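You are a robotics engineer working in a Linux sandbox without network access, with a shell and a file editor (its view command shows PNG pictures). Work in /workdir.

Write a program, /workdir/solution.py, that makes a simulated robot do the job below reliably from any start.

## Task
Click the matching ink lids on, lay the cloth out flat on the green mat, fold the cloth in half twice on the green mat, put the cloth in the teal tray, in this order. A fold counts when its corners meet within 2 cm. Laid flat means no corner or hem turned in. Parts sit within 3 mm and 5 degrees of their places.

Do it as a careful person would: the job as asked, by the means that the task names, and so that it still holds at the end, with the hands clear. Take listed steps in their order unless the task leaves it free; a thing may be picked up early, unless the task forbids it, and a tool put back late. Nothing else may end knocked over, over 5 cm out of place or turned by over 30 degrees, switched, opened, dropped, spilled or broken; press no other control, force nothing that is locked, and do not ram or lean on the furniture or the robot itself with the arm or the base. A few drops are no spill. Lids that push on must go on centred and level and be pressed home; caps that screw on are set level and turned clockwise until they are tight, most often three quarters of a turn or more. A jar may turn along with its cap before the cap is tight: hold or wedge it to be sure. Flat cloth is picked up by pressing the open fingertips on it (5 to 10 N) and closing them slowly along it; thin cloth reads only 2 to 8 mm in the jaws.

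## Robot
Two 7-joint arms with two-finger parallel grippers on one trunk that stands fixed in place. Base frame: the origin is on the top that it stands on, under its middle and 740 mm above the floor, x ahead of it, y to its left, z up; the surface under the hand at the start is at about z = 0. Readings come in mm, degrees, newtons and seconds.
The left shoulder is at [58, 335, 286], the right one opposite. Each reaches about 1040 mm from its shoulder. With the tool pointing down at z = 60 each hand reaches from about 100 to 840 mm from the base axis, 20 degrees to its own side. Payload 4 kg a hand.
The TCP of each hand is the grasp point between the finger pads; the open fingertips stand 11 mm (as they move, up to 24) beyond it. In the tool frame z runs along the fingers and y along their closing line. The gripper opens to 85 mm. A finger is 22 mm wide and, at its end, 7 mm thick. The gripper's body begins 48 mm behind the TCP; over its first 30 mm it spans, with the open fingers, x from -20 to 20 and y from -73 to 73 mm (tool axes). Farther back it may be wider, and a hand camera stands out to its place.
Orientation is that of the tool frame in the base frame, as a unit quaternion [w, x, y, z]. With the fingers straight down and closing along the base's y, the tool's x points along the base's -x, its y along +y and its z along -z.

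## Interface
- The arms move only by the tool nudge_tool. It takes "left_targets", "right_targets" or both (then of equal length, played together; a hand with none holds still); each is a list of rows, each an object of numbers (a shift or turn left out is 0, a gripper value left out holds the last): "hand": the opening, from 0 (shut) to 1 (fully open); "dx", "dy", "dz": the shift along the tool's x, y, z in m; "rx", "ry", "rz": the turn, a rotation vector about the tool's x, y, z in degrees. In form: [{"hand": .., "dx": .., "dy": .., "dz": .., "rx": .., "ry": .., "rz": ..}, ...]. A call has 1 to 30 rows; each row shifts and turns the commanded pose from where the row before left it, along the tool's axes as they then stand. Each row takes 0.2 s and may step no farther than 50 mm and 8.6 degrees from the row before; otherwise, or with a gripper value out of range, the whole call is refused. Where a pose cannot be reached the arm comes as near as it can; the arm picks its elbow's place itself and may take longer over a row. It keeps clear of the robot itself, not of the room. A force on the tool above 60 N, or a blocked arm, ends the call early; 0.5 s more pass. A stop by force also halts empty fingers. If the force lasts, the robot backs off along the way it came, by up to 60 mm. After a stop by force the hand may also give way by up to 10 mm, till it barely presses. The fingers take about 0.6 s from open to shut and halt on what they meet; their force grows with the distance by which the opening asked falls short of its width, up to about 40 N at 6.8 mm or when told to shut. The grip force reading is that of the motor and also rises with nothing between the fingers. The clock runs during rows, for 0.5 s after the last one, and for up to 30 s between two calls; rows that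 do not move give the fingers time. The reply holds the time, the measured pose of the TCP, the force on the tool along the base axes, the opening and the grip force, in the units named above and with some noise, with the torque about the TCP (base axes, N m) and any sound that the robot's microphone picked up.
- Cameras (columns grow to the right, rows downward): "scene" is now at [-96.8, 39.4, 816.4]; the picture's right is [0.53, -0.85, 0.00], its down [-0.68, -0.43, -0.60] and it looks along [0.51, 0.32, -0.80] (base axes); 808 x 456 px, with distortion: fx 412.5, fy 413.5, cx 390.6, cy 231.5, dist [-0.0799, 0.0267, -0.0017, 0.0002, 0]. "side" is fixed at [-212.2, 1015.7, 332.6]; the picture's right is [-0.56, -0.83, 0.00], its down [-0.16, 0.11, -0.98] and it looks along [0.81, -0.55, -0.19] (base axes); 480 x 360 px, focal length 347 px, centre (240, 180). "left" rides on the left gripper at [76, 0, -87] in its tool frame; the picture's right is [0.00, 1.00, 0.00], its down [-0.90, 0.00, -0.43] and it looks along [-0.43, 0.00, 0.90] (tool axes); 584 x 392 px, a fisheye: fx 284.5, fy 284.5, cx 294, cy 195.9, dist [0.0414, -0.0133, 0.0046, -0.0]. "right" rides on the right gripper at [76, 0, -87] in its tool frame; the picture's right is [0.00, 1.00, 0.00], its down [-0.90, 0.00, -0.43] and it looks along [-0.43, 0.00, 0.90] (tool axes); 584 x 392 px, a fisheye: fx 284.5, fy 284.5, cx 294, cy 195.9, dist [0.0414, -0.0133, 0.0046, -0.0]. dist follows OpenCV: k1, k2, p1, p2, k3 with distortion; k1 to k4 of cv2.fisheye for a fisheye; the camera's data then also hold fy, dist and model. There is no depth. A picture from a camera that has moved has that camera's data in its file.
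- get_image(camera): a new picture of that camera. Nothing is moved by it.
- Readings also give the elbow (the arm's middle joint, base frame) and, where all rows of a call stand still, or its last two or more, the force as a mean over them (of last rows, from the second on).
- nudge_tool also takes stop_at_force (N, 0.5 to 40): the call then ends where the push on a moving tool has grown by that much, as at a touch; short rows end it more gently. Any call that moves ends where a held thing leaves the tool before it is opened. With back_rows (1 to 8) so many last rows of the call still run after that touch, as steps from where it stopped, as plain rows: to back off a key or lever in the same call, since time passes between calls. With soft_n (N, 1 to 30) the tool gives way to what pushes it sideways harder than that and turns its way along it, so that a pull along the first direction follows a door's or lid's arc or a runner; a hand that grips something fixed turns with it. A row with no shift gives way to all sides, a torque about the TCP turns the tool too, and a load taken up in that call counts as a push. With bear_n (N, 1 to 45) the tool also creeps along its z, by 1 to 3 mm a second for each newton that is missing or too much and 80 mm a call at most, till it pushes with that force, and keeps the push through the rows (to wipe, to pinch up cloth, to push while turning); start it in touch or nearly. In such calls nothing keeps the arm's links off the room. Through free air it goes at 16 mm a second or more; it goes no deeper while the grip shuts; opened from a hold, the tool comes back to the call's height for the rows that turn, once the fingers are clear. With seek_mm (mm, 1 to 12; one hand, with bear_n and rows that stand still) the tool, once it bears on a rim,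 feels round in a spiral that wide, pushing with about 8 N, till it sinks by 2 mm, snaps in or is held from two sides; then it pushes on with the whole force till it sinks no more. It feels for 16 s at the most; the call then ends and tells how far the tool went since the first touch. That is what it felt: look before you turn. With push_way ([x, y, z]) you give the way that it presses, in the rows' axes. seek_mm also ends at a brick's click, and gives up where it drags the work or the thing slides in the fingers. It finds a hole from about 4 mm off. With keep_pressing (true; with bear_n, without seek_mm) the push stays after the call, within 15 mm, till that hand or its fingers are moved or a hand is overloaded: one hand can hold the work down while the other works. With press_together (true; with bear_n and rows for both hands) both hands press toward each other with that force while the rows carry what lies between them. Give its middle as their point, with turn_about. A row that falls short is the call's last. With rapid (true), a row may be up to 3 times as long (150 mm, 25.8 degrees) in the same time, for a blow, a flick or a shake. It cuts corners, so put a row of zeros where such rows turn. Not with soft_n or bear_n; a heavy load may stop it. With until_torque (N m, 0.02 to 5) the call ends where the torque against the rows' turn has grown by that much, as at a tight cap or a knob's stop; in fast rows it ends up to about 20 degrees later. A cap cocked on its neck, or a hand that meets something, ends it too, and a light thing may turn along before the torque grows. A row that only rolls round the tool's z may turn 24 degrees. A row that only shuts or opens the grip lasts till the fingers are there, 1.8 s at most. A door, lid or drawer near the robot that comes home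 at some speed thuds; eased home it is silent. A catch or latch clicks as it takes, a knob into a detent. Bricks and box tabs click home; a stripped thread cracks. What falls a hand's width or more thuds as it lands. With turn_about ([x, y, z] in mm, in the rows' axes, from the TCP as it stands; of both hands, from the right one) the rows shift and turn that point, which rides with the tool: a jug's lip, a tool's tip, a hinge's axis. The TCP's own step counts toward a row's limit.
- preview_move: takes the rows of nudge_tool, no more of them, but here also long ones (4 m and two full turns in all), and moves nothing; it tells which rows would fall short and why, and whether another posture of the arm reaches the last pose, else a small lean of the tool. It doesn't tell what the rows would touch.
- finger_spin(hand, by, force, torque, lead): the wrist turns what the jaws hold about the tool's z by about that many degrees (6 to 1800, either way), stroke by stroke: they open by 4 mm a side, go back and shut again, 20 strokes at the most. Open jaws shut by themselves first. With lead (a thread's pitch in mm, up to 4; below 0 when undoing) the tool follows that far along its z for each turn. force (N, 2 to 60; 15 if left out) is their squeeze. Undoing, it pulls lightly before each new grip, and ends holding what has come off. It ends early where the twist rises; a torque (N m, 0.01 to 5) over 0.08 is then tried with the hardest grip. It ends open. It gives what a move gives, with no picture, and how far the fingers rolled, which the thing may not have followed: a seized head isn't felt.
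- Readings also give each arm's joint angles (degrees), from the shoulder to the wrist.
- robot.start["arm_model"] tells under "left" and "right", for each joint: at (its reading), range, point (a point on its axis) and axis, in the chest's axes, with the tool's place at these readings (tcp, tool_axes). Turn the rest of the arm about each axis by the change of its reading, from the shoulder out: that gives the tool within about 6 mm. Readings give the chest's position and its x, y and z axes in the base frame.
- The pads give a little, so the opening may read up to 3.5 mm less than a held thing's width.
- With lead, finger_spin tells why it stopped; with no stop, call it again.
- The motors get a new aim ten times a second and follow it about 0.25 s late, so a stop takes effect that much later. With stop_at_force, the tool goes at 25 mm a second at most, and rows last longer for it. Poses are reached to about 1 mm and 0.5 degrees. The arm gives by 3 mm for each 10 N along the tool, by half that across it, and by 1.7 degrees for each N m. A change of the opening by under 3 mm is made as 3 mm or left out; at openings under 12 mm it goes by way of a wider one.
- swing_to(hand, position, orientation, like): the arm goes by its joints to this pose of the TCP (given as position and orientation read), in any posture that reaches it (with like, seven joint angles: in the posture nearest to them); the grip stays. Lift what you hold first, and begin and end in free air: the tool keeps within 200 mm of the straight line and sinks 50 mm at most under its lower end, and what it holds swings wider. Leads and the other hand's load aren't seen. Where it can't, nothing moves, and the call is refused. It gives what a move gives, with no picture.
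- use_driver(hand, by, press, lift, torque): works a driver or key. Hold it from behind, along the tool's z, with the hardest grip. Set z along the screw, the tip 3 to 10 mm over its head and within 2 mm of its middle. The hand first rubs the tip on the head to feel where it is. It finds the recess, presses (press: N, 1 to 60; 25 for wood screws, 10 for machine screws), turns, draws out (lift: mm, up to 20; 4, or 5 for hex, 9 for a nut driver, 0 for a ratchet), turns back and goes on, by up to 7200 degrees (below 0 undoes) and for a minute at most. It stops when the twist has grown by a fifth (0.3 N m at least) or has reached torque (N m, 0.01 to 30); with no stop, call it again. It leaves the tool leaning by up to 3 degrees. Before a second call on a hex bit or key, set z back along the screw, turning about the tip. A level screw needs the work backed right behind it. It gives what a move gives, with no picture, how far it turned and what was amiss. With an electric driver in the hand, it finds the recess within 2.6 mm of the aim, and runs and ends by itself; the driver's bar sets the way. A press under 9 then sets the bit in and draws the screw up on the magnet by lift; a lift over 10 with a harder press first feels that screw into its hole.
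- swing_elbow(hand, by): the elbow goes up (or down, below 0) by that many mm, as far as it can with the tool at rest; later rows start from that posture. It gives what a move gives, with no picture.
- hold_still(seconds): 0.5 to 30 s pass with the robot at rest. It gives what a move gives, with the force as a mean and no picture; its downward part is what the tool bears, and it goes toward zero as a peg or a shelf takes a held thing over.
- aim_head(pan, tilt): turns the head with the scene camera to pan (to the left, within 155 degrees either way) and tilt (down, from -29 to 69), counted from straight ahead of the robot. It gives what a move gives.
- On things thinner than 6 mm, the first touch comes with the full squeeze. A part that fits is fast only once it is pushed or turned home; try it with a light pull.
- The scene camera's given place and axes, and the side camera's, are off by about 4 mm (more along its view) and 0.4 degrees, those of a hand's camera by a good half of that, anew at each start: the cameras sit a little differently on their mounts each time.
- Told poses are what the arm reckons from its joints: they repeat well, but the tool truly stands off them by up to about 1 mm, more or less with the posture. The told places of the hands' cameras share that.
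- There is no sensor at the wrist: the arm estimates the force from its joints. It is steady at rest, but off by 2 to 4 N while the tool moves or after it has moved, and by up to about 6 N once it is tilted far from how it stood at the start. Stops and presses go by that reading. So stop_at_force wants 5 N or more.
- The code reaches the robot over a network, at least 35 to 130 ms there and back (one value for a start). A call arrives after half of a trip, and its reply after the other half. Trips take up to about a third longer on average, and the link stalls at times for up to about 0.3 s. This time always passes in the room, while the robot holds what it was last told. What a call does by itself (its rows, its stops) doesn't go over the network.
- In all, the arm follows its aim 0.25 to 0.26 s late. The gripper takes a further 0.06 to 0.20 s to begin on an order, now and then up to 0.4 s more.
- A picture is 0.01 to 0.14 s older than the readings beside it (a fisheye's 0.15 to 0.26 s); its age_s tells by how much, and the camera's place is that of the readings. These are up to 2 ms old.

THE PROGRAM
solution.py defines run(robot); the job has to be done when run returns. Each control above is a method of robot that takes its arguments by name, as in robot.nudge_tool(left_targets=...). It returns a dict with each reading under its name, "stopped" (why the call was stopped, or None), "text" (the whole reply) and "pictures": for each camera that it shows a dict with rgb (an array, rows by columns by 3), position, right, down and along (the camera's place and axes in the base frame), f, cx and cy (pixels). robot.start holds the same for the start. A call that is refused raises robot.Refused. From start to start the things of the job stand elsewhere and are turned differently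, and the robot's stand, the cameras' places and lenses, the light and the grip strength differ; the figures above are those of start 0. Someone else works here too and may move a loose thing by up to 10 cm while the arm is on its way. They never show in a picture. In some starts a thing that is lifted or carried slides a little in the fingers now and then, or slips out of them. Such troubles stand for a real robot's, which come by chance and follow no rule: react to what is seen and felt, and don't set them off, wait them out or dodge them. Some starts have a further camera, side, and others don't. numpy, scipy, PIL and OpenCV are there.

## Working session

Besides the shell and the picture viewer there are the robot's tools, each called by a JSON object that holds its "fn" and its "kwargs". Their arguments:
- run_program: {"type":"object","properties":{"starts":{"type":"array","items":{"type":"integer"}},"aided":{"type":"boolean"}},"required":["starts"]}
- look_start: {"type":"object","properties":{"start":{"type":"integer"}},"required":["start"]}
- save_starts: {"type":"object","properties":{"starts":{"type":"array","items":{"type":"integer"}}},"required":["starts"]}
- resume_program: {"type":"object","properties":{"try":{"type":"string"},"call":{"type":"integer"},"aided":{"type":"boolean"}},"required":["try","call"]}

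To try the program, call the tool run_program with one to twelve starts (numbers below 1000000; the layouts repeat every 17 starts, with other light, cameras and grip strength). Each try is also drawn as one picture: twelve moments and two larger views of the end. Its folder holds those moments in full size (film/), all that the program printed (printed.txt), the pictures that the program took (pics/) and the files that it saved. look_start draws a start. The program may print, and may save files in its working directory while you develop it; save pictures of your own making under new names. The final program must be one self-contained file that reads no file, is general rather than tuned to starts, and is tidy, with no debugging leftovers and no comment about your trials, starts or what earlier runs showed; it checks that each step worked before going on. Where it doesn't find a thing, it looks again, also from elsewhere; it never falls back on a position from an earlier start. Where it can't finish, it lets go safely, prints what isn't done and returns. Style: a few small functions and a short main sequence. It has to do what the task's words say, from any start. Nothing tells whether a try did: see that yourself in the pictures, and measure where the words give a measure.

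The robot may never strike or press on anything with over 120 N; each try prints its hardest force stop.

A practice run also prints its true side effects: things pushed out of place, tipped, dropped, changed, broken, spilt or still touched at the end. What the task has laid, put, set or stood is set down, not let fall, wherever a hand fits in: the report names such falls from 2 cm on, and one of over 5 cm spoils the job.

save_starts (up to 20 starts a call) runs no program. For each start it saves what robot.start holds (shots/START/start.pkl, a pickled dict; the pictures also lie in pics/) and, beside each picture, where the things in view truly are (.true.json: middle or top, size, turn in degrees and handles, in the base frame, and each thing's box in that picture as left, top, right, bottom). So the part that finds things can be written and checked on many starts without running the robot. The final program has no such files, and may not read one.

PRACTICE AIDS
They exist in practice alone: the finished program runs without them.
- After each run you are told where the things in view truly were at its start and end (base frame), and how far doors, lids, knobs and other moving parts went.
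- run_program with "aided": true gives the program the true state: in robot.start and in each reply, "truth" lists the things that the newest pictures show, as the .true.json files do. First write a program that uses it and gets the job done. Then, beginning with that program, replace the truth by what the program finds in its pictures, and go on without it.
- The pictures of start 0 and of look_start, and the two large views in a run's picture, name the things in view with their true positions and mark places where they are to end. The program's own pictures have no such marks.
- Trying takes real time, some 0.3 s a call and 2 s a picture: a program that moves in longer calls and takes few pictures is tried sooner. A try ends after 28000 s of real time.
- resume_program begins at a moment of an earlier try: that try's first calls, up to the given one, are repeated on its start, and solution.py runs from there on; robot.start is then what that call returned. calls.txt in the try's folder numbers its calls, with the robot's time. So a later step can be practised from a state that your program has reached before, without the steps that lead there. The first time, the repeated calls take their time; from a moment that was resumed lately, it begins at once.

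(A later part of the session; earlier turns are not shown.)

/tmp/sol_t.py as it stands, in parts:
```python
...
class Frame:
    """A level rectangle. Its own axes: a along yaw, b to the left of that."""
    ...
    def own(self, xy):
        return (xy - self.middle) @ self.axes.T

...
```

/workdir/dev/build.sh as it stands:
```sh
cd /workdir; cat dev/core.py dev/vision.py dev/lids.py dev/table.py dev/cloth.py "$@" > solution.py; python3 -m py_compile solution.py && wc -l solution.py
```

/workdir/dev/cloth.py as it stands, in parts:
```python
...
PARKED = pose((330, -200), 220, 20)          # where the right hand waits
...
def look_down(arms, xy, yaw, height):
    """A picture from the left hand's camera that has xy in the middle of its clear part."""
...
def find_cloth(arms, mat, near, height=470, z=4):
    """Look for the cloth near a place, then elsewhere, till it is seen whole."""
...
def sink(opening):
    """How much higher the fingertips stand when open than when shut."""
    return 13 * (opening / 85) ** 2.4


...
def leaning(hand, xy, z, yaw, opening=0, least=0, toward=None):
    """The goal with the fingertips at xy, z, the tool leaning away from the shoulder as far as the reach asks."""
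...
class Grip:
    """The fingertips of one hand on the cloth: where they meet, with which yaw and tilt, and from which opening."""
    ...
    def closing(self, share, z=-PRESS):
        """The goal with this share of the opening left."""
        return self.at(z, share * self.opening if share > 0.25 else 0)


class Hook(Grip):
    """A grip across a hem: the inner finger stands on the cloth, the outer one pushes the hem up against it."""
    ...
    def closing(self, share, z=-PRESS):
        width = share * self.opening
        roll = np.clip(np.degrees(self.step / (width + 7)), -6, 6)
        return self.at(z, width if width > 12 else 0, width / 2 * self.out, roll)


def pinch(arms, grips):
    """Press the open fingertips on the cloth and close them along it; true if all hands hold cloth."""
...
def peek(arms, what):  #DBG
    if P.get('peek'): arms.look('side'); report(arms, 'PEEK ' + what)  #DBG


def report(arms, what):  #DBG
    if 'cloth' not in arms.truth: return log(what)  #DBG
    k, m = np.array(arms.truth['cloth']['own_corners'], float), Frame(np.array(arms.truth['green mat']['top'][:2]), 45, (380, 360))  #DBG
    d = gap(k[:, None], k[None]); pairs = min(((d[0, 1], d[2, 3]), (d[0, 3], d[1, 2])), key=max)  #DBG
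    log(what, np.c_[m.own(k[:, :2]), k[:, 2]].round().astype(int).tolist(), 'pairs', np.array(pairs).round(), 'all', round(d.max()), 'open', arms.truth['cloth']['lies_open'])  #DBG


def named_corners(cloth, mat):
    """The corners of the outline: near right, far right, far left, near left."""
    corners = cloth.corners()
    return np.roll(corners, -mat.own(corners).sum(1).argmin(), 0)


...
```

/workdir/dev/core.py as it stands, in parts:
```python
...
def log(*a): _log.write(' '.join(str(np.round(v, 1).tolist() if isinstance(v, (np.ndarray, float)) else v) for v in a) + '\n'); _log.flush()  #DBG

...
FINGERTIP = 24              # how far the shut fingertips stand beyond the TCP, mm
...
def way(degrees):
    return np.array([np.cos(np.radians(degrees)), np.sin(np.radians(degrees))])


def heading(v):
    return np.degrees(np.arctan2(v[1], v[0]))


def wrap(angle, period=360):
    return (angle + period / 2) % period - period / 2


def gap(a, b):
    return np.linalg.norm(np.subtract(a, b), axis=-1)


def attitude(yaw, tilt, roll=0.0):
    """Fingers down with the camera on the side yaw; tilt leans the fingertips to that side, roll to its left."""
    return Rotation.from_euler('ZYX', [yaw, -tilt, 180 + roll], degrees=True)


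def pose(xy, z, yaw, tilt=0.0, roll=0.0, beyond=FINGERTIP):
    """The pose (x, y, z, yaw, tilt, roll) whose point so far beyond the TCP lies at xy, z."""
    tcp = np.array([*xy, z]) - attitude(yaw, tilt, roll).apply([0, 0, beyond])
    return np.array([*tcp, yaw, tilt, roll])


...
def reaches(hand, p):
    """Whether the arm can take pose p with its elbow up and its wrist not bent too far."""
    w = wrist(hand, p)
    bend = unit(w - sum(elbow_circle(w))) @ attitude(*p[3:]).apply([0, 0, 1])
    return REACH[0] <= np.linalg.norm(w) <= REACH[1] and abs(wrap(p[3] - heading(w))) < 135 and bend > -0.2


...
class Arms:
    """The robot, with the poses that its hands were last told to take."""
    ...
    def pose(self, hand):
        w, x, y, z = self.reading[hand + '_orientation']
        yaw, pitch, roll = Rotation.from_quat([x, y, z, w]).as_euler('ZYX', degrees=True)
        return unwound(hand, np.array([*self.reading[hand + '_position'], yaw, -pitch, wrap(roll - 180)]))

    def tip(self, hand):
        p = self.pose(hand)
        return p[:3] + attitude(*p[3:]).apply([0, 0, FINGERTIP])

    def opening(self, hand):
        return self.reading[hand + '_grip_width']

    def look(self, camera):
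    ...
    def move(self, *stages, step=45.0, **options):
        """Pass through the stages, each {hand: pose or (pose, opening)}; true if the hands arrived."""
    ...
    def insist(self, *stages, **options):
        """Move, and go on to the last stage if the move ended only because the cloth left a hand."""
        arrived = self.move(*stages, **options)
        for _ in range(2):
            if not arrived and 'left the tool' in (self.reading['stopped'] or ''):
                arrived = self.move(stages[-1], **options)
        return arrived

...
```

View /tmp/a.png

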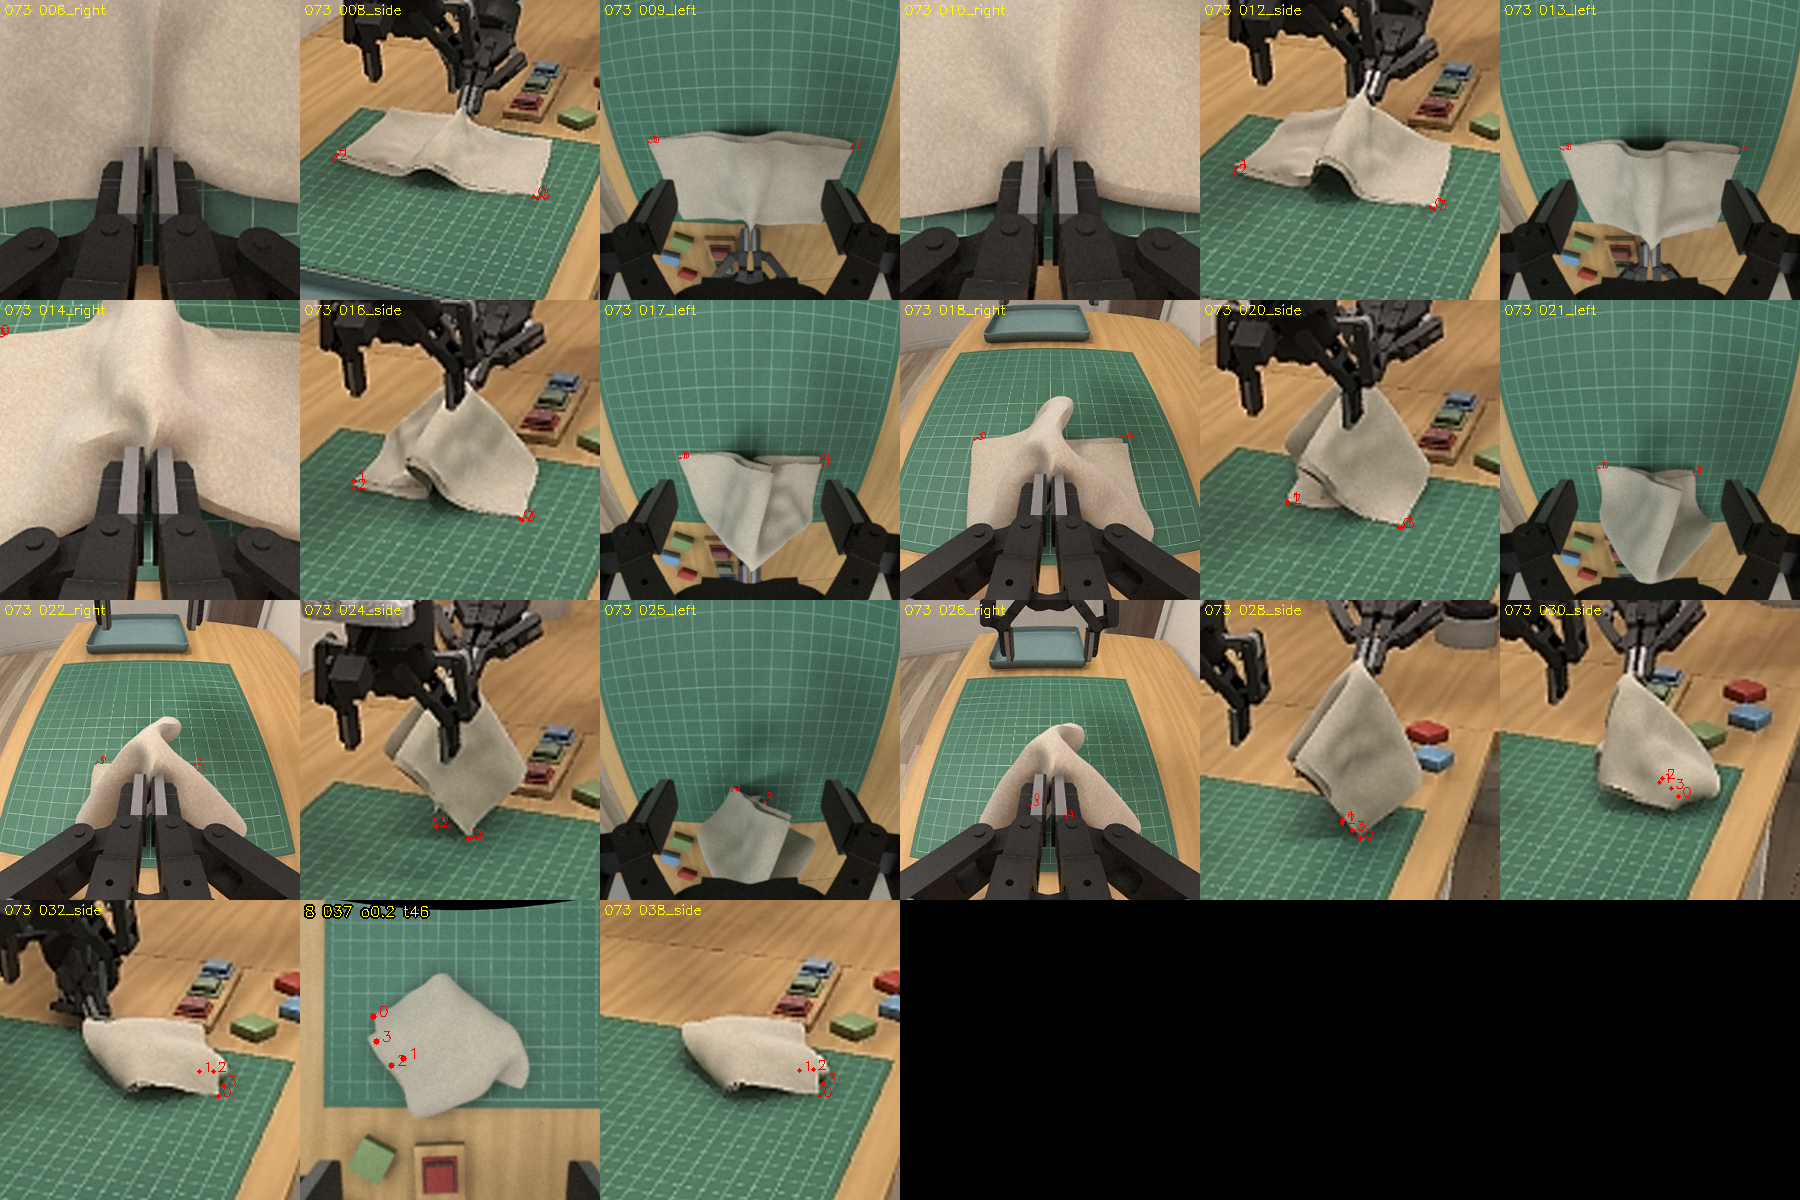

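```bash
cd /workdir; cat > dev/z3.py <<'EOF'


P = dict(peek=True, rise=48, pitch=56, tips=12, guide=58, deepL=38, deepR=25, level=0, tiltL=-14)
def held(xy, z, bar, splay, lean, opening=0):
    """Fingertips at xy, their lowest corner at z; the tool tilted along the bar, then leant about it."""
    turn = Rotation.from_rotvec(np.r_[way(bar), 0] * -lean, degrees=True) * attitude(bar, splay)
    low = np.abs(turn.as_matrix()[2, :2]) @ (11, opening / 2 + 6)
    turned, pitch, roll = turn.as_euler('ZYX', degrees=True)
    return pose(xy, z + low - sink(opening), turned, -pitch, wrap(roll - 180)), opening

def run(robot):
    arms = Arms(robot); arms.look('scene')
    mat = Frame(np.array(arms.truth['green mat']['top'][:2]), 45, (380, 360))
    report(arms, 'STAGE')
    r, l = Grip(R, mat.at(-152, -8), 45, 31, 54, 4), Grip(L, mat.at(-34, -8), 46, P['tiltL'], P['guide'], 0)
    at = lambda share, z=P['tips']: {L: l.closing(share, z)}
    arms.move(at(1, 110))
    pinch(arms, [r])
    arms.move(at(1, 40), at(1), step=25); arms.look(L)
    for share in (0.5, 1):
        arms.insist({R: held(r.xy + share * 10 * way(45), share * P['rise'], 45, 31 + share * (P['pitch'] - 31), 0)}, step=12); arms.look(L); peek(arms, 'tent')
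    arms.insist(*map(at, (0.85, 0.7, 0.55, 0.4))); arms.look(L); peek(arms, 'half')
    arms.insist(*map(at, (0.3, 0, 0))); arms.look(L); log('GRIP', arms.opening(R), arms.opening(L), l.tilt)
    for _ in range(3):
        if arms.opening(L) < 6: break
        arms.insist({L: l.at(P['tips'], 20)}); arms.insist(at(0)); arms.look(L); log('GRIP again', arms.opening(L))
    apex = lambda hand, deep: arms.tip(hand) - attitude(*arms.pose(hand)[3:]).apply([0, 0, deep])
    span = gap(apex(R, P['deepR']), apex(L, P['deepL'])) - P['deepR'] * np.sin(np.radians(34)); log('NOTE span', span)
    free = {R: 137 - P['deepR'], L: 137 - P['deepL']}
    def at(hem, out, up, z=0, lean=0, opening=0):
        goals = {}
        for hand, a, tilt in ((R, -152, 34), (L, -152 + span, P['level'])):
            options = (held(mat.at(a, hem - out * free[hand]), 2 + up * free[hand] + z, mat.yaw, tilt, -n, opening) for n in sorted(range(-20, 70), key=lambda n: abs(n - lean)))
            goals[hand] = next(o for o in options if reaches(hand, o[0]))
        return goals
    arms.insist(at(-8, 0, 1, -45), step=12); arms.look(L); peek(arms, 'low')
    arms.insist(at(-8, 0, 1, 25), step=20); arms.look(L); peek(arms, 'up')
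    arms.insist(at(150, 0, 1, 25, 10), step=30); peek(arms, 'hang')
    arms.insist(at(150, 0, 1, 8, 10), at(120, 0.2, 0.9, 0, 15), step=14); peek(arms, 'touch'); arms.look(L)
    arms.insist(at(100, 0.6, 0.58, 0, 25), at(90, 0.9, 0.2, 0, 45), at(90, 1, 0, 8, 45), step=14); peek(arms, 'down'); arms.look(L)
    arms.insist(at(90, 1, 0, 8, 45, 24))
    arms.insist(at(55, 1, 0, 45, 45, 24), at(55, 1, 0, 120, 20, 24), step=15)
    packet = find_cloth(arms, mat, mat.at(-100, 30), 330, 8)
    report(arms, 'STAGE PACKET'); arms.look('side')
EOF
bash dev/build.sh dev/z3.py
```

```text
1102 solution.py
```

{"fn": "resume_program", "kwargs": {"try": "061_start8", "call": 57, "aided": true}}

```text
start 8: the program ran to its end; ended at 205 s after 38 calls; force stops 0; side effects: none; picture: runs/074_start8/film.png
truly, at the start (base frame, mm): ink pad block middle [417.0, 302.0, 13.0], turned -133.0 degrees; red ink pad lid middle [298.0, 323.0, 8.0], turned 101.0 degrees; green ink pad lid middle [417.0, 412.0, 8.0], turned 107.0 degrees; blue ink pad lid middle [339.0, 392.0, 8.0], turned -154.0 degrees; cloth middle [592.0, 162.0, 18.0], its own corners [[632.0, 98.0, 1.0], [537.0, 74.0, 1.0], [471.0, 209.0, 1.0], [685.0, 295.0, 20.0]], 32% lying open; green mat top [677.0, 500.0, 2.0], turned -135.0 degrees; cloth tray top [893.0, 745.0, 4.0], turned -135.0 degrees
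truly, at the end (base frame, mm): ink pad block middle [417.0, 302.0, 13.0], turned -133.0 degrees; red ink pad lid middle [298.0, 323.0, 8.0], turned 101.0 degrees; green ink pad lid middle [417.0, 412.0, 8.0], turned 107.0 degrees; blue ink pad lid middle [339.0, 392.0, 8.0], turned -154.0 degrees; cloth middle [593.0, 463.0, 6.0], its own corners [[602.0, 561.0, 10.0], [598.0, 557.0, 3.0], [600.0, 563.0, 5.0], [596.0, 564.0, 7.0]], 27% lying open; green mat top [677.0, 500.0, 2.0], turned -135.0 degrees; cloth tray top [893.0, 745.0, 4.0], turned -135.0 degrees
```

```bash
cd /workdir; python3 dev/seq.py 300 074
```

```text
STAGE [[-10,126,6],[-26,-148,9],[-18,-144,7],[-11,131,4]] pairs [5.0,9.0] all 279 open 0.5
NOTE [[-2.1,-4.0,8.5]]
GRIP [(2.7,(31.0))]
PEEK tent [[-23,124,6],[-35,-144,9],[-25,-141,8],[-24,127,4]] pairs [4.0,10.0] all 272 open 0.5
PEEK tent [[-35,115,6],[-43,-136,9],[-33,-134,6],[-35,120,4]] pairs [5.0,11.0] all 257 open 0.4
PEEK half [[-30,105,6],[-33,-124,9],[-28,-123,7],[-33,110,4]] pairs [6.0,5.0] all 234 open 0.4
GRIP 2.7 5.1 -14.0
NOTE span 125.6
PEEK low [[-16,76,5],[-16,-92,10],[-12,-93,10],[-17,81,3]] pairs [5.0,4.0] all 173 open 0.3
PEEK up [[-16,8,21],[-22,-21,18],[-15,-15,15],[-22,5,12]] pairs [12.0,10.0] all 30 open 0.1
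PEEK hang [[-17,174,24],[-21,143,18],[-14,153,15],[-22,172,14]] pairs [11.0,13.0] all 32 open 0.1
PEEK touch [[-11,151,4],[-20,136,3],[-12,145,3],[-14,153,3]] pairs [3.0,12.0] all 18 open 0.1
PEEK down [[-10,95,10],[-16,96,3],[-10,99,5],[-12,103,7]] pairs [9.0,7.0] all 9 open 0.2
STAGE PACKET [[-10,96,10],[-16,96,3],[-10,99,5],[-12,103,7]] pairs [7.0,7.0] all 9 open 0.3
```

View /tmp/a.png

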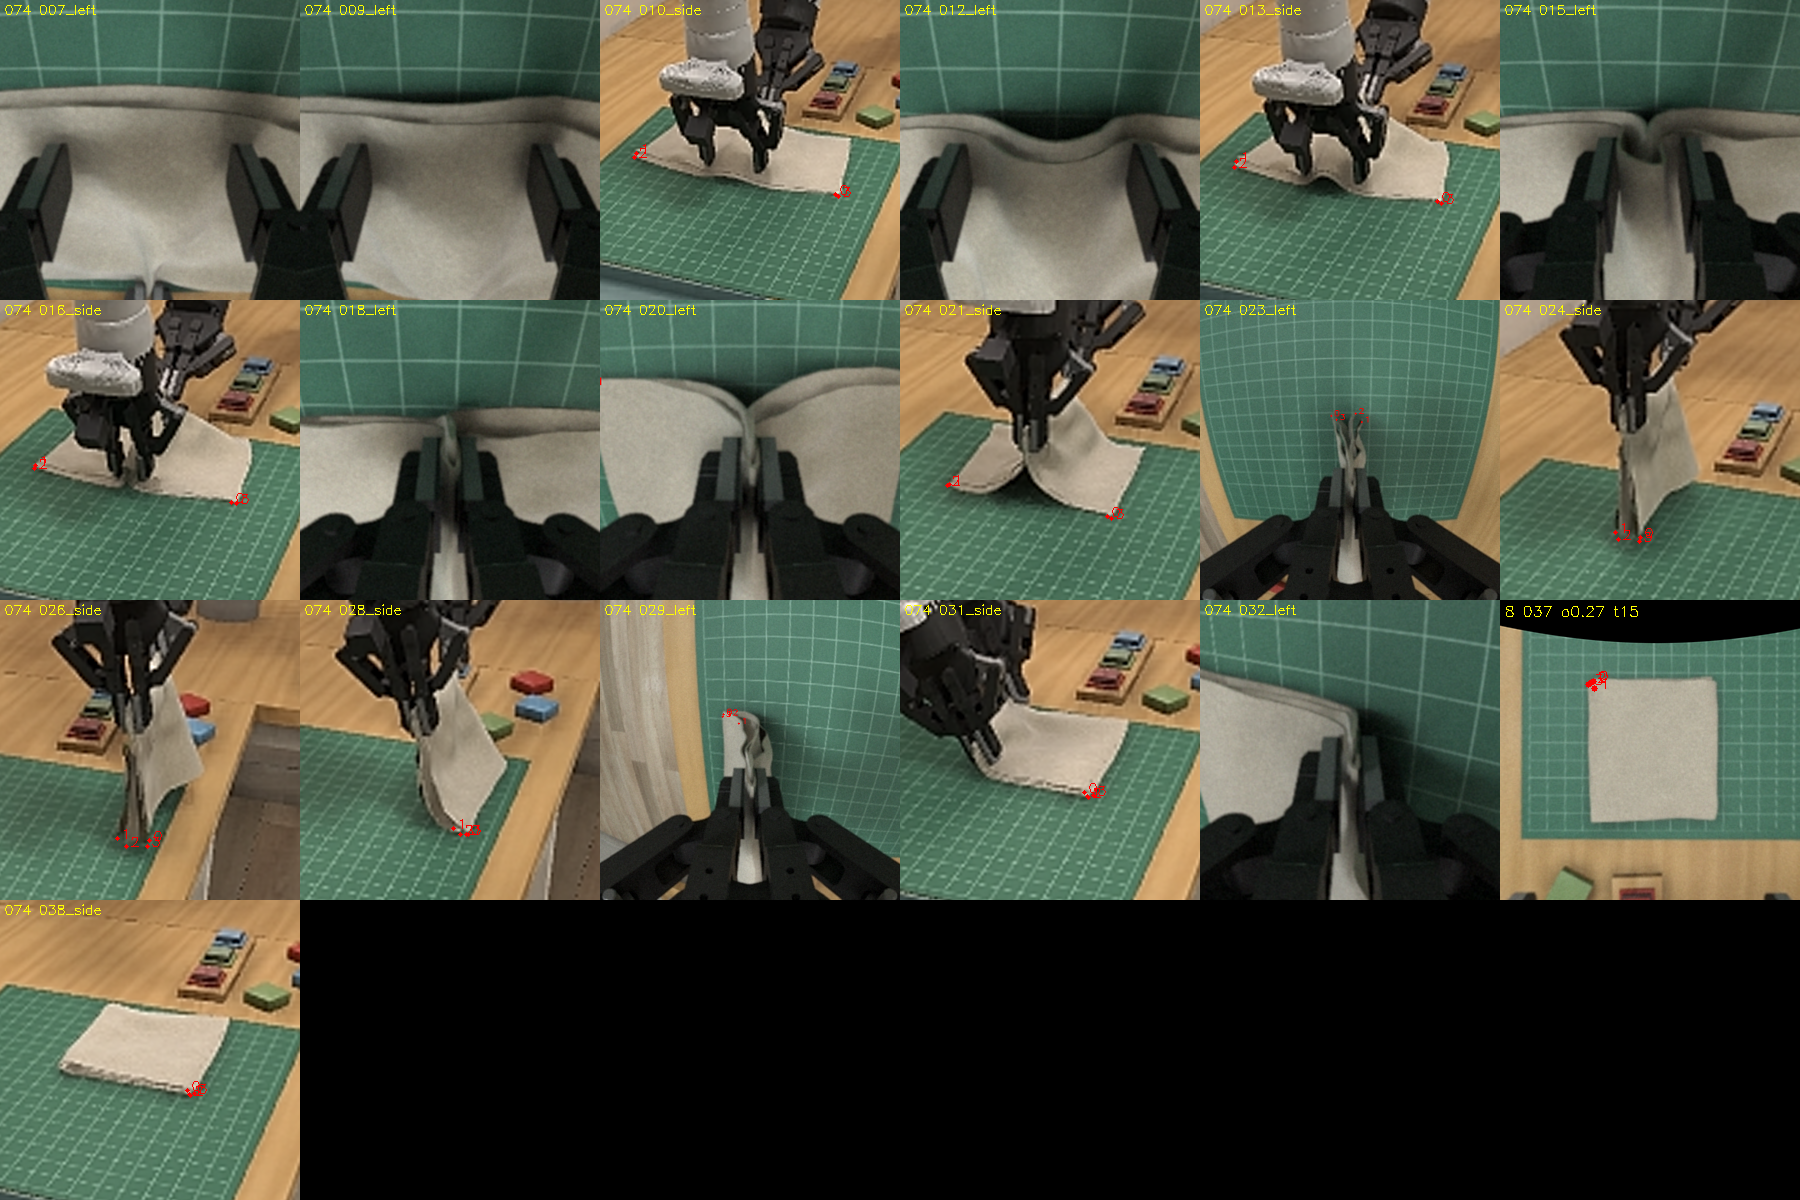

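```bash
cd /workdir; grep -n "" runs/074_start8/calls.txt | sed -n '82,97p' | cut -c1-110; grep -E "^\[(2[5-9]|3[0-5])\]" runs/074_start8/log.txt | cut -c1-220; cat > dev/z4.py <<'EOF'


P = dict(peek=True, deepL=38, deepR=25, level=0, lean=15)
def held(xy, z, bar, splay, lean, opening=0):
    """Fingertips at xy, their lowest corner at z; the tool tilted along the bar, then leant about it."""
    turn = Rotation.from_rotvec(np.r_[way(bar), 0] * -lean, degrees=True) * attitude(bar, splay)
    low = np.abs(turn.as_matrix()[2, :2]) @ (11, opening / 2 + 6)
    turned, pitch, roll = turn.as_euler('ZYX', degrees=True)
    return pose(xy, z + low - sink(opening), turned, -pitch, wrap(roll - 180)), opening

def to_tray(arms, mat, tray, xy, yaw):
    g = Grip(L, xy, yaw, 0, 44, 2)
    at = lambda z, opening: {L: held(xy, z, yaw, 0, -15, opening)}
    arms.move(at(110, 44), at(40, 44), at(6, 44), step=25); arms.look(L)
    arms.insist(at(6, 36), at(7, 28), at(8, 20), at(9, 0), at(9, 0)); arms.look(L); log('GRIP', arms.opening(L)); peek(arms, 'held')
    free = 114
    arms.insist({L: held(xy + 20 * way(yaw + 90), 60, yaw, 0, -10)}, {L: held(xy + 70 * way(yaw + 90), free + 25, yaw, 0, 0)}, step=20); peek(arms, 'up'); arms.look(L)
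    on = lambda a, z, least, opening=0: {L: leaning(L, tray.at(a, 0), z, tray.yaw + 90, opening, least)}
    arms.insist({L: held(xy + 70 * way(yaw + 90), free + 50, yaw + 90, 0, 0)}, on(45, free + 40, 30), step=25); peek(arms, 'over')
    arms.insist(on(55, free + 5, 30), on(35, free - 12, 30), step=12); peek(arms, 'touch')
    arms.insist(on(0, 60, 30), on(-28, 22, 35), on(-38, 12, 38), step=12); peek(arms, 'down')
    arms.insist(on(-38, 14, 38, 24))
    arms.insist(on(-62, 45, 38, 24), on(-70, 120, 38, 24), step=12)
    look_down(arms, tray.middle, mat.yaw, 400)
    report(arms, 'STAGE TRAY'); arms.look('side')

def run(robot):
    arms = Arms(robot); arms.look('scene')
    mat = Frame(np.array(arms.truth['green mat']['top'][:2]), 45, (380, 360))
    tray = Frame(np.array(arms.truth['cloth tray']['top'][:2]), 45, (204, 224))
    span = 125.6
    free = {R: 137 - P['deepR'], L: 137 - P['deepL']}
    def at(hem, out, up, z=0, lean=0, opening=0):
        goals = {}
        for hand, a, tilt in ((R, -152, 34), (L, -152 + span, P['level'])):
            options = (held(mat.at(a, hem - out * free[hand]), 2 + up * free[hand] + z, mat.yaw, tilt, -n, opening) for n in sorted(range(-20, 70), key=lambda n: abs(n - lean)))
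            goals[hand] = next(o for o in options if reaches(hand, o[0]))
        return goals
    n = P['lean']
    arms.insist(at(100, 0.6, 0.58, 0, n), at(90, 0.9, 0.2, 0, n), at(90, 1, 0, 6, n), step=14); peek(arms, 'down'); arms.look(L)
    arms.insist(at(90, 1, 0, 6, n, 24))
    arms.insist(at(90 - 12, 1, 0, 50, n, 24), at(75, 1, 0, 120, n, 24), step=15)
    packet = find_cloth(arms, mat, mat.at(-100, 30), 330, 8)
    report(arms, 'STAGE PACKET'); arms.look('side')
    c = named_corners(packet, mat); log('NOTE', mat.own(c))
    to_tray(arms, mat, tray, (c[0] + c[1]) / 2 + 8 * way(135), heading(c[1] - c[0]))
EOF
bash dev/build.sh dev/z4.py
```

```text
82:82 189.9 s nudge_tool
83:83 190.0 s get_image
84:84 191.8 s nudge_tool
85:85 191.8 s get_image
86:86 191.9 s get_image
87:87 195.2 s nudge_tool
88:88 195.2 s get_image
89:89 195.3 s get_image
90:90 196.6 s nudge_tool
91:91 199.1 s nudge_tool
92:92 200.3 s swing_elbow
93:93 204.5 s nudge_tool
94:94 204.5 s get_image
95:95 204.7 s get_image
[25] t=189.9 r n=6 p=[458.9, 481.9, 164.2, 27.9, 29.7, 31.6] F=[2.2, -1.8, -1.0] w=2.7 gf=44.9 l n=6 p=[554.7, 584.6, 150.1, 44.6, -0.2, 10.1] F=[0.5, 1.1, 1.8] w=5.1 gf=5.4 
[26] picture side [[542.0, 611.0, 24.0], [561.0, 586.0, 18.0], [559.0, 598.0, 15.0], [540.0, 606.0, 14.0]] 0.1 159.0
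[27] t=191.8 r n=6 p=[493.8, 447.9, 128.7, 35.0, 32.3, 18.3] F=[2.6, -2.4, -0.7] w=2.7 gf=44.4 l n=6 p=[591.4, 547.8, 115.4, 44.8, 0.0, 15.2] F=[0.9, 1.3, 0.8] w=5.1 gf=5.7 
[28] picture side [[562.0, 599.0, 4.0], [567.0, 582.0, 3.0], [566.0, 594.0, 3.0], [559.0, 598.0, 3.0]] 0.1 123.0
[29] picture left [[562.0, 599.0, 4.0], [567.0, 582.0, 3.0], [566.0, 594.0, 3.0], [559.0, 598.0, 3.0]] 0.1 123.0
[30] t=195.2 r n=13 p=[584.4, 356.1, 32.1, 19.5, 23.2, 50.2] F=[1.0, -0.5, -0.3] w=2.7 gf=44.7 l n=13 p=[671.9, 466.5, 33.8, 45.0, -0.2, 27.9] F=[0.1, 0.3, -0.4] w=5.5 gf=6.8 
[31] picture side [[603.0, 560.0, 10.0], [598.0, 557.0, 3.0], [600.0, 563.0, 5.0], [596.0, 564.0, 7.0]] 0.2 38.0
[32] picture left [[603.0, 560.0, 10.0], [598.0, 557.0, 3.0], [600.0, 563.0, 5.0], [596.0, 564.0, 7.0]] 0.3 38.0
[33] t=196.6 r n=1 p=[584.0, 356.7, 40.2, 19.5, 23.2, 50.2] F=[2.8, -1.1, -0.4] w=23.8 gf=0.1 l n=1 p=[671.8, 466.2, 38.3, 44.9, -0.2, 27.9] F=[-0.6, 1.4, 0.4] w=23.8 gf=0.1 
[34] t=199.1 r n=9 p=[603.4, 337.1, 151.9, 31.9, 31.5, 23.8] F=[1.5, -1.1, 0.8] w=23.8 gf=0.0 l n=9 p=[693.1, 445.9, 149.3, 45.0, -0.1, 16.1] F=[0.6, 2.3, 1.5] w=23.8 gf=0.0 
[35] ELBOW left [-12.8, -39.9, 75.3] [-17.8, -1.3, 77.4] [-14.7, -28.1, 79.3] [0.0, 65.5, 22.1, 27.9, -6.7, 97.5, -34.2] _torque: [0.15, 0.19, 0.19] right_grip_width: 23.8 right_finger_force: 0.1 right_joint angles: [43.
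1104 solution.py
```

{"fn": "resume_program", "kwargs": {"try": "074_start8", "call": 86, "aided": true}}

```text
start 8: the program ran to its end; ended at 233 s after 30 calls; force stops 0; side effects: none; picture: runs/075_start8/film.png
truly, at the start (base frame, mm): ink pad block middle [417.0, 302.0, 13.0], turned -133.0 degrees; red ink pad lid middle [298.0, 323.0, 8.0], turned 101.0 degrees; green ink pad lid middle [417.0, 412.0, 8.0], turned 107.0 degrees; blue ink pad lid middle [339.0, 392.0, 8.0], turned -154.0 degrees; cloth middle [592.0, 162.0, 18.0], its own corners [[632.0, 98.0, 1.0], [537.0, 74.0, 1.0], [471.0, 209.0, 1.0], [685.0, 295.0, 20.0]], 32% lying open; green mat top [677.0, 500.0, 2.0], turned -135.0 degrees; cloth tray top [893.0, 745.0, 4.0], turned -135.0 degrees
truly, at the end (base frame, mm): ink pad block middle [417.0, 302.0, 13.0], turned -133.0 degrees; red ink pad lid middle [298.0, 323.0, 8.0], turned 101.0 degrees; green ink pad lid middle [417.0, 412.0, 8.0], turned 107.0 degrees; blue ink pad lid middle [339.0, 392.0, 8.0], turned -154.0 degrees; cloth middle [908.0, 750.0, 21.0], its own corners [[874.0, 777.0, 5.0], [896.0, 842.0, 5.0], [870.0, 819.0, 5.0], [897.0, 789.0, 5.0]], 20% lying open; green mat top [677.0, 500.0, 2.0], turned -135.0 degrees; cloth tray top [893.0, 745.0, 4.0], turned -135.0 degrees; teal tray middle [893.0, 745.0, 13.0], turned -135.0 degrees
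```

```bash
cd /workdir; python3 dev/seq.py 300 075
```

```text
PEEK down [[-11,98,9],[-17,96,3],[-13,99,5],[-13,103,7]] pairs [6.0,5.0] all 8 open 0.2
STAGE PACKET [[-12,98,9],[-17,96,3],[-13,100,5],[-14,103,7]] pairs [6.0,5.0] all 9 open 0.3
NOTE [[-161.5,-40.0],[-7.7,-38.9],[-10.9,102.1],[-164.7,96.8]]
GRIP 2.7
PEEK held [[-12,97,9],[-18,95,3],[-13,98,5],[-15,101,7]] pairs [5.0,5.0] all 8 open 0.3
PEEK up [[-17,71,9],[-23,14,4],[-17,52,3],[-23,71,5]] pairs [7.0,39.0] all 57 open 0.1
PEEK over [[352,51,16],[384,64,27],[376,65,17],[362,49,13]] pairs [10.0,13.0] all 36 open 0.1
PEEK touch [[347,53,5],[406,71,5],[374,81,10],[370,45,5]] pairs [24.0,34.0] all 61 open 0.1
PEEK down [[334,56,5],[396,86,5],[361,89,5],[361,49,5]] pairs [28.0,35.0] all 69 open 0.2
STAGE TRAY [[335,57,5],[397,87,5],[362,89,5],[360,49,5]] pairs [26.0,35.0] all 69 open 0.2
```

View /tmp/a.png

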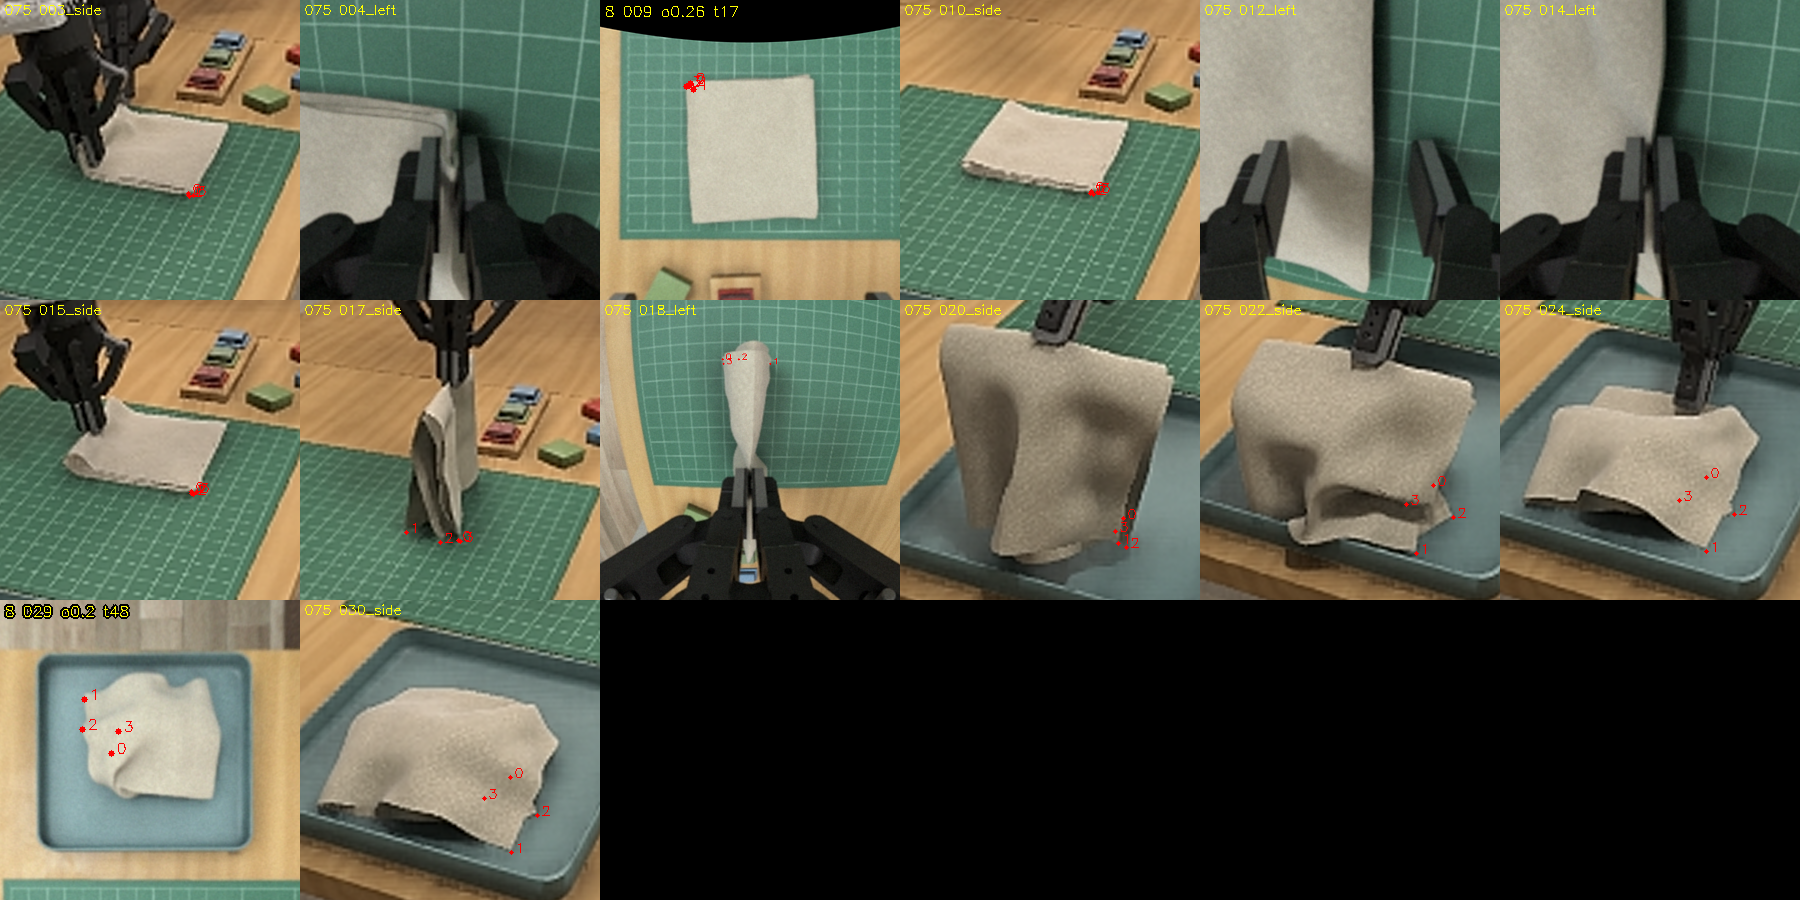

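```bash
cd /workdir; cat runs/075_start8/printed.txt | tail -5; grep -l -i "fell\|dropped\|let fall" runs/*/printed.txt runs/*/calls.txt 2>/dev/null | head; ls runs/075_start8 | head -30; cat > dev/z5.py <<'EOF'


P = dict(peek=True, bite=32, free=118)
def held(xy, z, bar, splay, lean, opening=0):
    """Fingertips at xy, their lowest corner at z; the tool tilted along the bar, then leant about it."""
    turn = Rotation.from_rotvec(np.r_[way(bar), 0] * -lean, degrees=True) * attitude(bar, splay)
    low = np.abs(turn.as_matrix()[2, :2]) @ (11, opening / 2 + 6)
    turned, pitch, roll = turn.as_euler('ZYX', degrees=True)
    return pose(xy, z + low - sink(opening), turned, -pitch, wrap(roll - 180)), opening

def to_tray(arms, mat, tray, nose, yaw):
    inward = way(yaw + 90)
    pin = nose + P['bite'] * inward
    def at(z, w, step=6):
        return {L: held(pin - w / 2 * inward, z, yaw, 0, -min(np.degrees(step / (w + 7)), 14), w if w > 12 else 0)}
    arms.move(at(110, 44), at(40, 44), at(3, 44), step=25); arms.look(L)
    arms.insist(at(3, 36), at(3, 28)); arms.look(L); peek(arms, 'closing')
    arms.insist(at(4, 20), at(5, 14), at(6, 0), at(6, 0)); arms.look(L); log('GRIP', arms.opening(L)); peek(arms, 'held')
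    free, xy = P['free'], pin
    arms.insist({L: held(xy + 10 * inward, 60, yaw, 0, -10)}, {L: held(xy + 50 * inward, free + 45, yaw, 0, 0)}, step=20); peek(arms, 'up'); arms.look(L)
    on = lambda a, z, least, opening=0: {L: leaning(L, tray.at(a, 0), z, tray.yaw - 90, opening, least)}
    arms.insist({L: held(xy + 50 * inward, free + 50, yaw - 90, 0, 0)}, on(75, free + 45, 30), step=25); peek(arms, 'over')
    arms.insist(on(75, free + 8, 30), on(30, free - 16, 30), step=12); peek(arms, 'touch')
    arms.insist(on(-10, 60, 30), on(-36, 24, 35), on(-46, 12, 38), step=12); peek(arms, 'down')
    arms.insist(on(-46, 14, 38, 24))
    arms.insist(on(-66, 45, 38, 24), on(-70, 120, 38, 24), step=12)
    look_down(arms, tray.middle, mat.yaw, 400)
    report(arms, 'STAGE TRAY'); arms.look('side')

def run(robot):
    arms = Arms(robot); arms.look('scene')
    mat = Frame(np.array(arms.truth['green mat']['top'][:2]), 45, (380, 360))
    tray = Frame(np.array(arms.truth['cloth tray']['top'][:2]), 45, (204, 224))
    to_tray(arms, mat, tray, mat.at(-85, -39.5), 45.4)
EOF
bash dev/build.sh dev/z5.py
```

```text
calls.txt
film
film.png
log.txt
look001_scene.pkl
look003_side.pkl
look004_left.pkl
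look009_left.pkl
look010_side.pkl
look012_left.pkl
look014_left.pkl
look015_side.pkl
look017_side.pkl
look018_left.pkl
look020_side.pkl
look022_side.pkl
look024_side.pkl
look029_left.pkl
look030_side.pkl
pics
printed.txt
solution.py
1092 solution.py
```

{"fn": "resume_program", "kwargs": {"try": "075_start8", "call": 96, "aided": true}}

```text
start 8: the program ran to its end; ended at 235 s after 24 calls; force stops 0; side effects: none; picture: runs/076_start8/film.png
truly, at the start (base frame, mm): ink pad block middle [417.0, 302.0, 13.0], turned -133.0 degrees; red ink pad lid middle [298.0, 323.0, 8.0], turned 101.0 degrees; green ink pad lid middle [417.0, 412.0, 8.0], turned 107.0 degrees; blue ink pad lid middle [339.0, 392.0, 8.0], turned -154.0 degrees; cloth middle [592.0, 162.0, 18.0], its own corners [[632.0, 98.0, 1.0], [537.0, 74.0, 1.0], [471.0, 209.0, 1.0], [685.0, 295.0, 20.0]], 32% lying open; green mat top [677.0, 500.0, 2.0], turned -135.0 degrees; cloth tray top [893.0, 745.0, 4.0], turned -135.0 degrees
truly, at the end (base frame, mm): ink pad block middle [417.0, 302.0, 13.0], turned -133.0 degrees; red ink pad lid middle [298.0, 323.0, 8.0], turned 101.0 degrees; green ink pad lid middle [417.0, 412.0, 8.0], turned 107.0 degrees; blue ink pad lid middle [339.0, 392.0, 8.0], turned -154.0 degrees; cloth middle [888.0, 751.0, 15.0], its own corners [[986.0, 725.0, 5.0], [963.0, 764.0, 5.0], [961.0, 793.0, 5.0], [988.0, 777.0, 8.0]], 27% lying open; green mat top [677.0, 500.0, 2.0], turned -135.0 degrees; cloth tray top [893.0, 745.0, 4.0], turned -135.0 degrees; teal tray middle [893.0, 745.0, 13.0], turned -135.0 degrees
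```

```bash
cd /workdir; python3 dev/seq.py 300 076
```

```text
PEEK closing [[-12,98,9],[-17,96,3],[-13,100,5],[-14,103,7]] pairs [6.0,5.0] all 9 open 0.3
GRIP 6.6
PEEK held [[-10,98,9],[-17,99,3],[-13,102,5],[-13,107,7]] pairs [9.0,5.0] all 10 open 0.2
PEEK up [[-9,47,62],[-48,18,30],[-45,27,27],[-39,52,28]] pairs [45.0,9.0] all 58 open 0.1
PEEK over [[416,-26,62],[384,-5,31],[414,15,34],[433,3,35]] pairs [43.0,36.0] all 50 open 0.1
PEEK touch [[407,-34,11],[404,-11,5],[444,25,19],[460,-16,16]] pairs [24.0,44.0] all 70 open 0.2
PEEK down [[378,-59,5],[389,-16,5],[408,6,5],[416,-23,8]] pairs [44.0,31.0] all 72 open 0.2
STAGE TRAY [[378,-59,5],[389,-16,5],[408,6,5],[416,-24,8]] pairs [45.0,32.0] all 72 open 0.3
```

View /tmp/a.png

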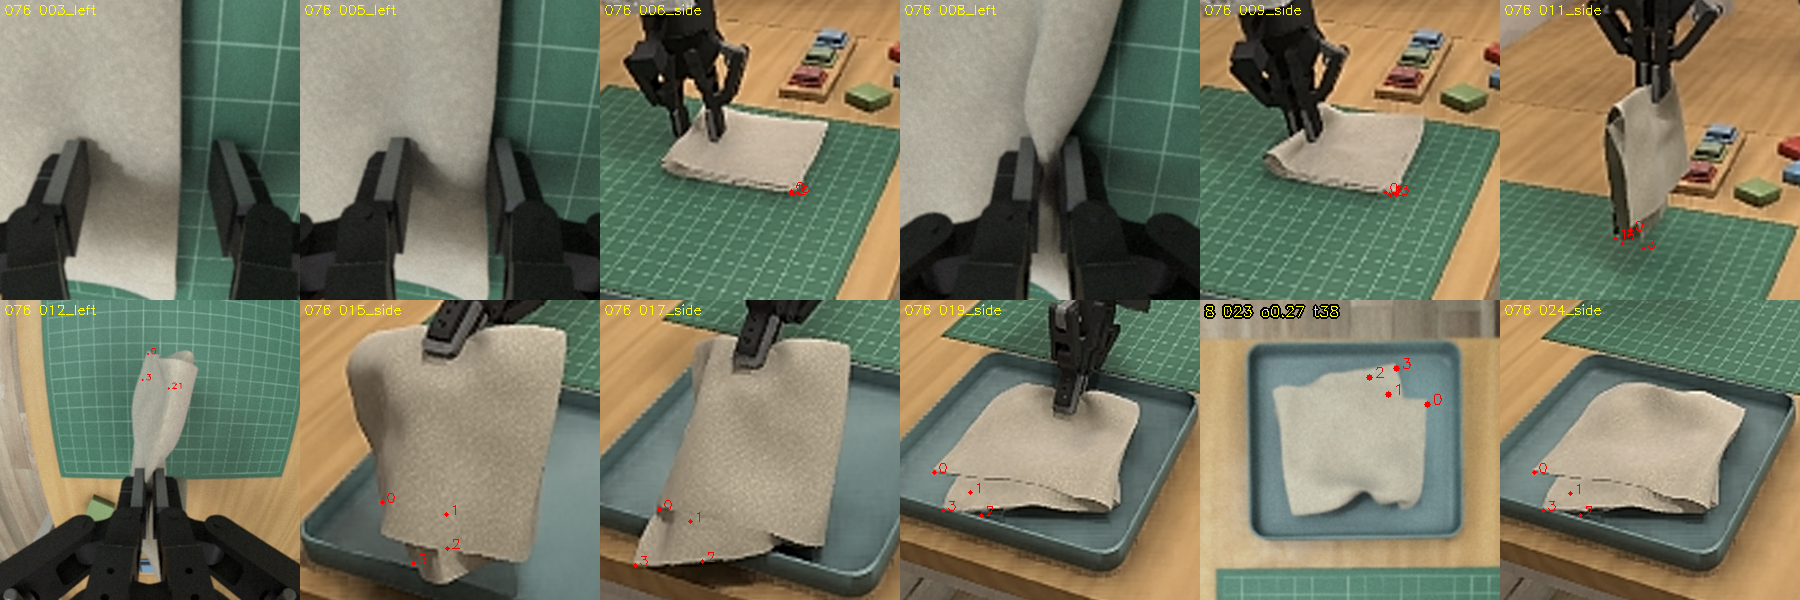

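```bash
cd /workdir; cat > dev/z6.py <<'EOF'


P = dict(peek=True, bite=34, free=116, lift=40, lean=45)
def held(xy, z, bar, splay, lean, opening=0):
    """Fingertips at xy, their lowest corner at z; the tool tilted along the bar, then leant about it."""
    turn = Rotation.from_rotvec(np.r_[way(bar), 0] * -lean, degrees=True) * attitude(bar, splay)
    low = np.abs(turn.as_matrix()[2, :2]) @ (11, opening / 2 + 6)
    turned, pitch, roll = turn.as_euler('ZYX', degrees=True)
    return pose(xy, z + low - sink(opening), turned, -pitch, wrap(roll - 180)), opening

def jaws(xy, z, bar, splay, lean, opening):
    """The lower fingertip stays at xy, z whatever the opening."""
    turn = Rotation.from_rotvec(np.r_[way(bar), 0] * -lean, degrees=True) * attitude(bar, splay)
    across = turn.apply([0, 1, 0]); across *= np.sign(across[2])
    low = np.abs(turn.as_matrix()[2, :2]) @ (11, 7)
    turned, pitch, roll = turn.as_euler('ZYX', degrees=True)
    tip = np.r_[xy, z + low] + across * opening / 2
    return pose(tip[:2], tip[2], turned, -pitch, wrap(roll - 180), FINGERTIP - sink(opening)), opening

def to_tray(arms, mat, tray, corner, nose, yaw):
    inward = way(yaw + 90)
    hook = Hook(R, corner + 16 * way(yaw), -inward, yaw, P['bite'], 4)
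    pinch(arms, [hook]); arms.look(R); peek(arms, 'hooked')
    arms.insist({R: hook.at(P['lift'], 0, -6 * inward)}, step=12); peek(arms, 'raised')
    splay = next(t for t in range(40) if reaches(L, jaws(nose - 20 * inward, 3, yaw, t, -P['lean'], 30)[0])); log('NOTE splay', splay)
    at = lambda deep, z, w: {L: jaws(nose + deep * inward, z, yaw, splay, -P['lean'], w)}
    arms.move(at(-20, 110, 30), at(-15, 40, 30), at(-10, 3, 30), step=25); arms.look(L)
    arms.move(at(32, 3, 30), step=8); arms.look(L); peek(arms, 'under')
    arms.insist(at(32, 4, 20), at(32, 5, 0), at(32, 5, 0)); arms.look(L); log('GRIP', arms.opening(L)); peek(arms, 'held')
    arms.insist({R: (arms.aim[R], 30)}); arms.insist({R: hook.at(110, 30, -50 * way(yaw))}, {R: (PARKED, 85)})
    free, xy = P['free'], nose + 32 * inward
    arms.insist({L: held(xy + 10 * inward, 60, yaw, splay, -25)}, {L: held(xy + 50 * inward, free + 45, yaw, splay, 0)}, step=20); peek(arms, 'up'); arms.look(L)
    on = lambda a, z, least, opening=0: {L: leaning(L, tray.at(a, 0), z, tray.yaw - 90, opening, least)}
    arms.insist({L: held(xy + 50 * inward, free + 50, yaw - 90, 0, 0)}, on(60, free + 45, 30), step=25); peek(arms, 'over')
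    arms.insist(on(60, free + 8, 30), on(20, free - 16, 30), step=12); peek(arms, 'touch')
    arms.insist(on(-15, 60, 30), on(-40, 24, 35), on(-50, 12, 38), step=12); peek(arms, 'down')
    arms.insist(on(-50, 14, 38, 24))
    arms.insist(on(-68, 45, 38, 24), on(-72, 120, 38, 24), step=12)
    look_down(arms, tray.middle, mat.yaw, 400)
    report(arms, 'STAGE TRAY'); arms.look('side')

def run(robot):
    arms = Arms(robot); arms.look('scene')
    mat = Frame(np.array(arms.truth['green mat']['top'][:2]), 45, (380, 360))
    tray = Frame(np.array(arms.truth['cloth tray']['top'][:2]), 45, (204, 224))
    to_tray(arms, mat, tray, mat.at(-161.5, -40), mat.at(-80, -39.5), 45.4)
EOF
bash dev/build.sh dev/z6.py
```

```text
1104 solution.py
```

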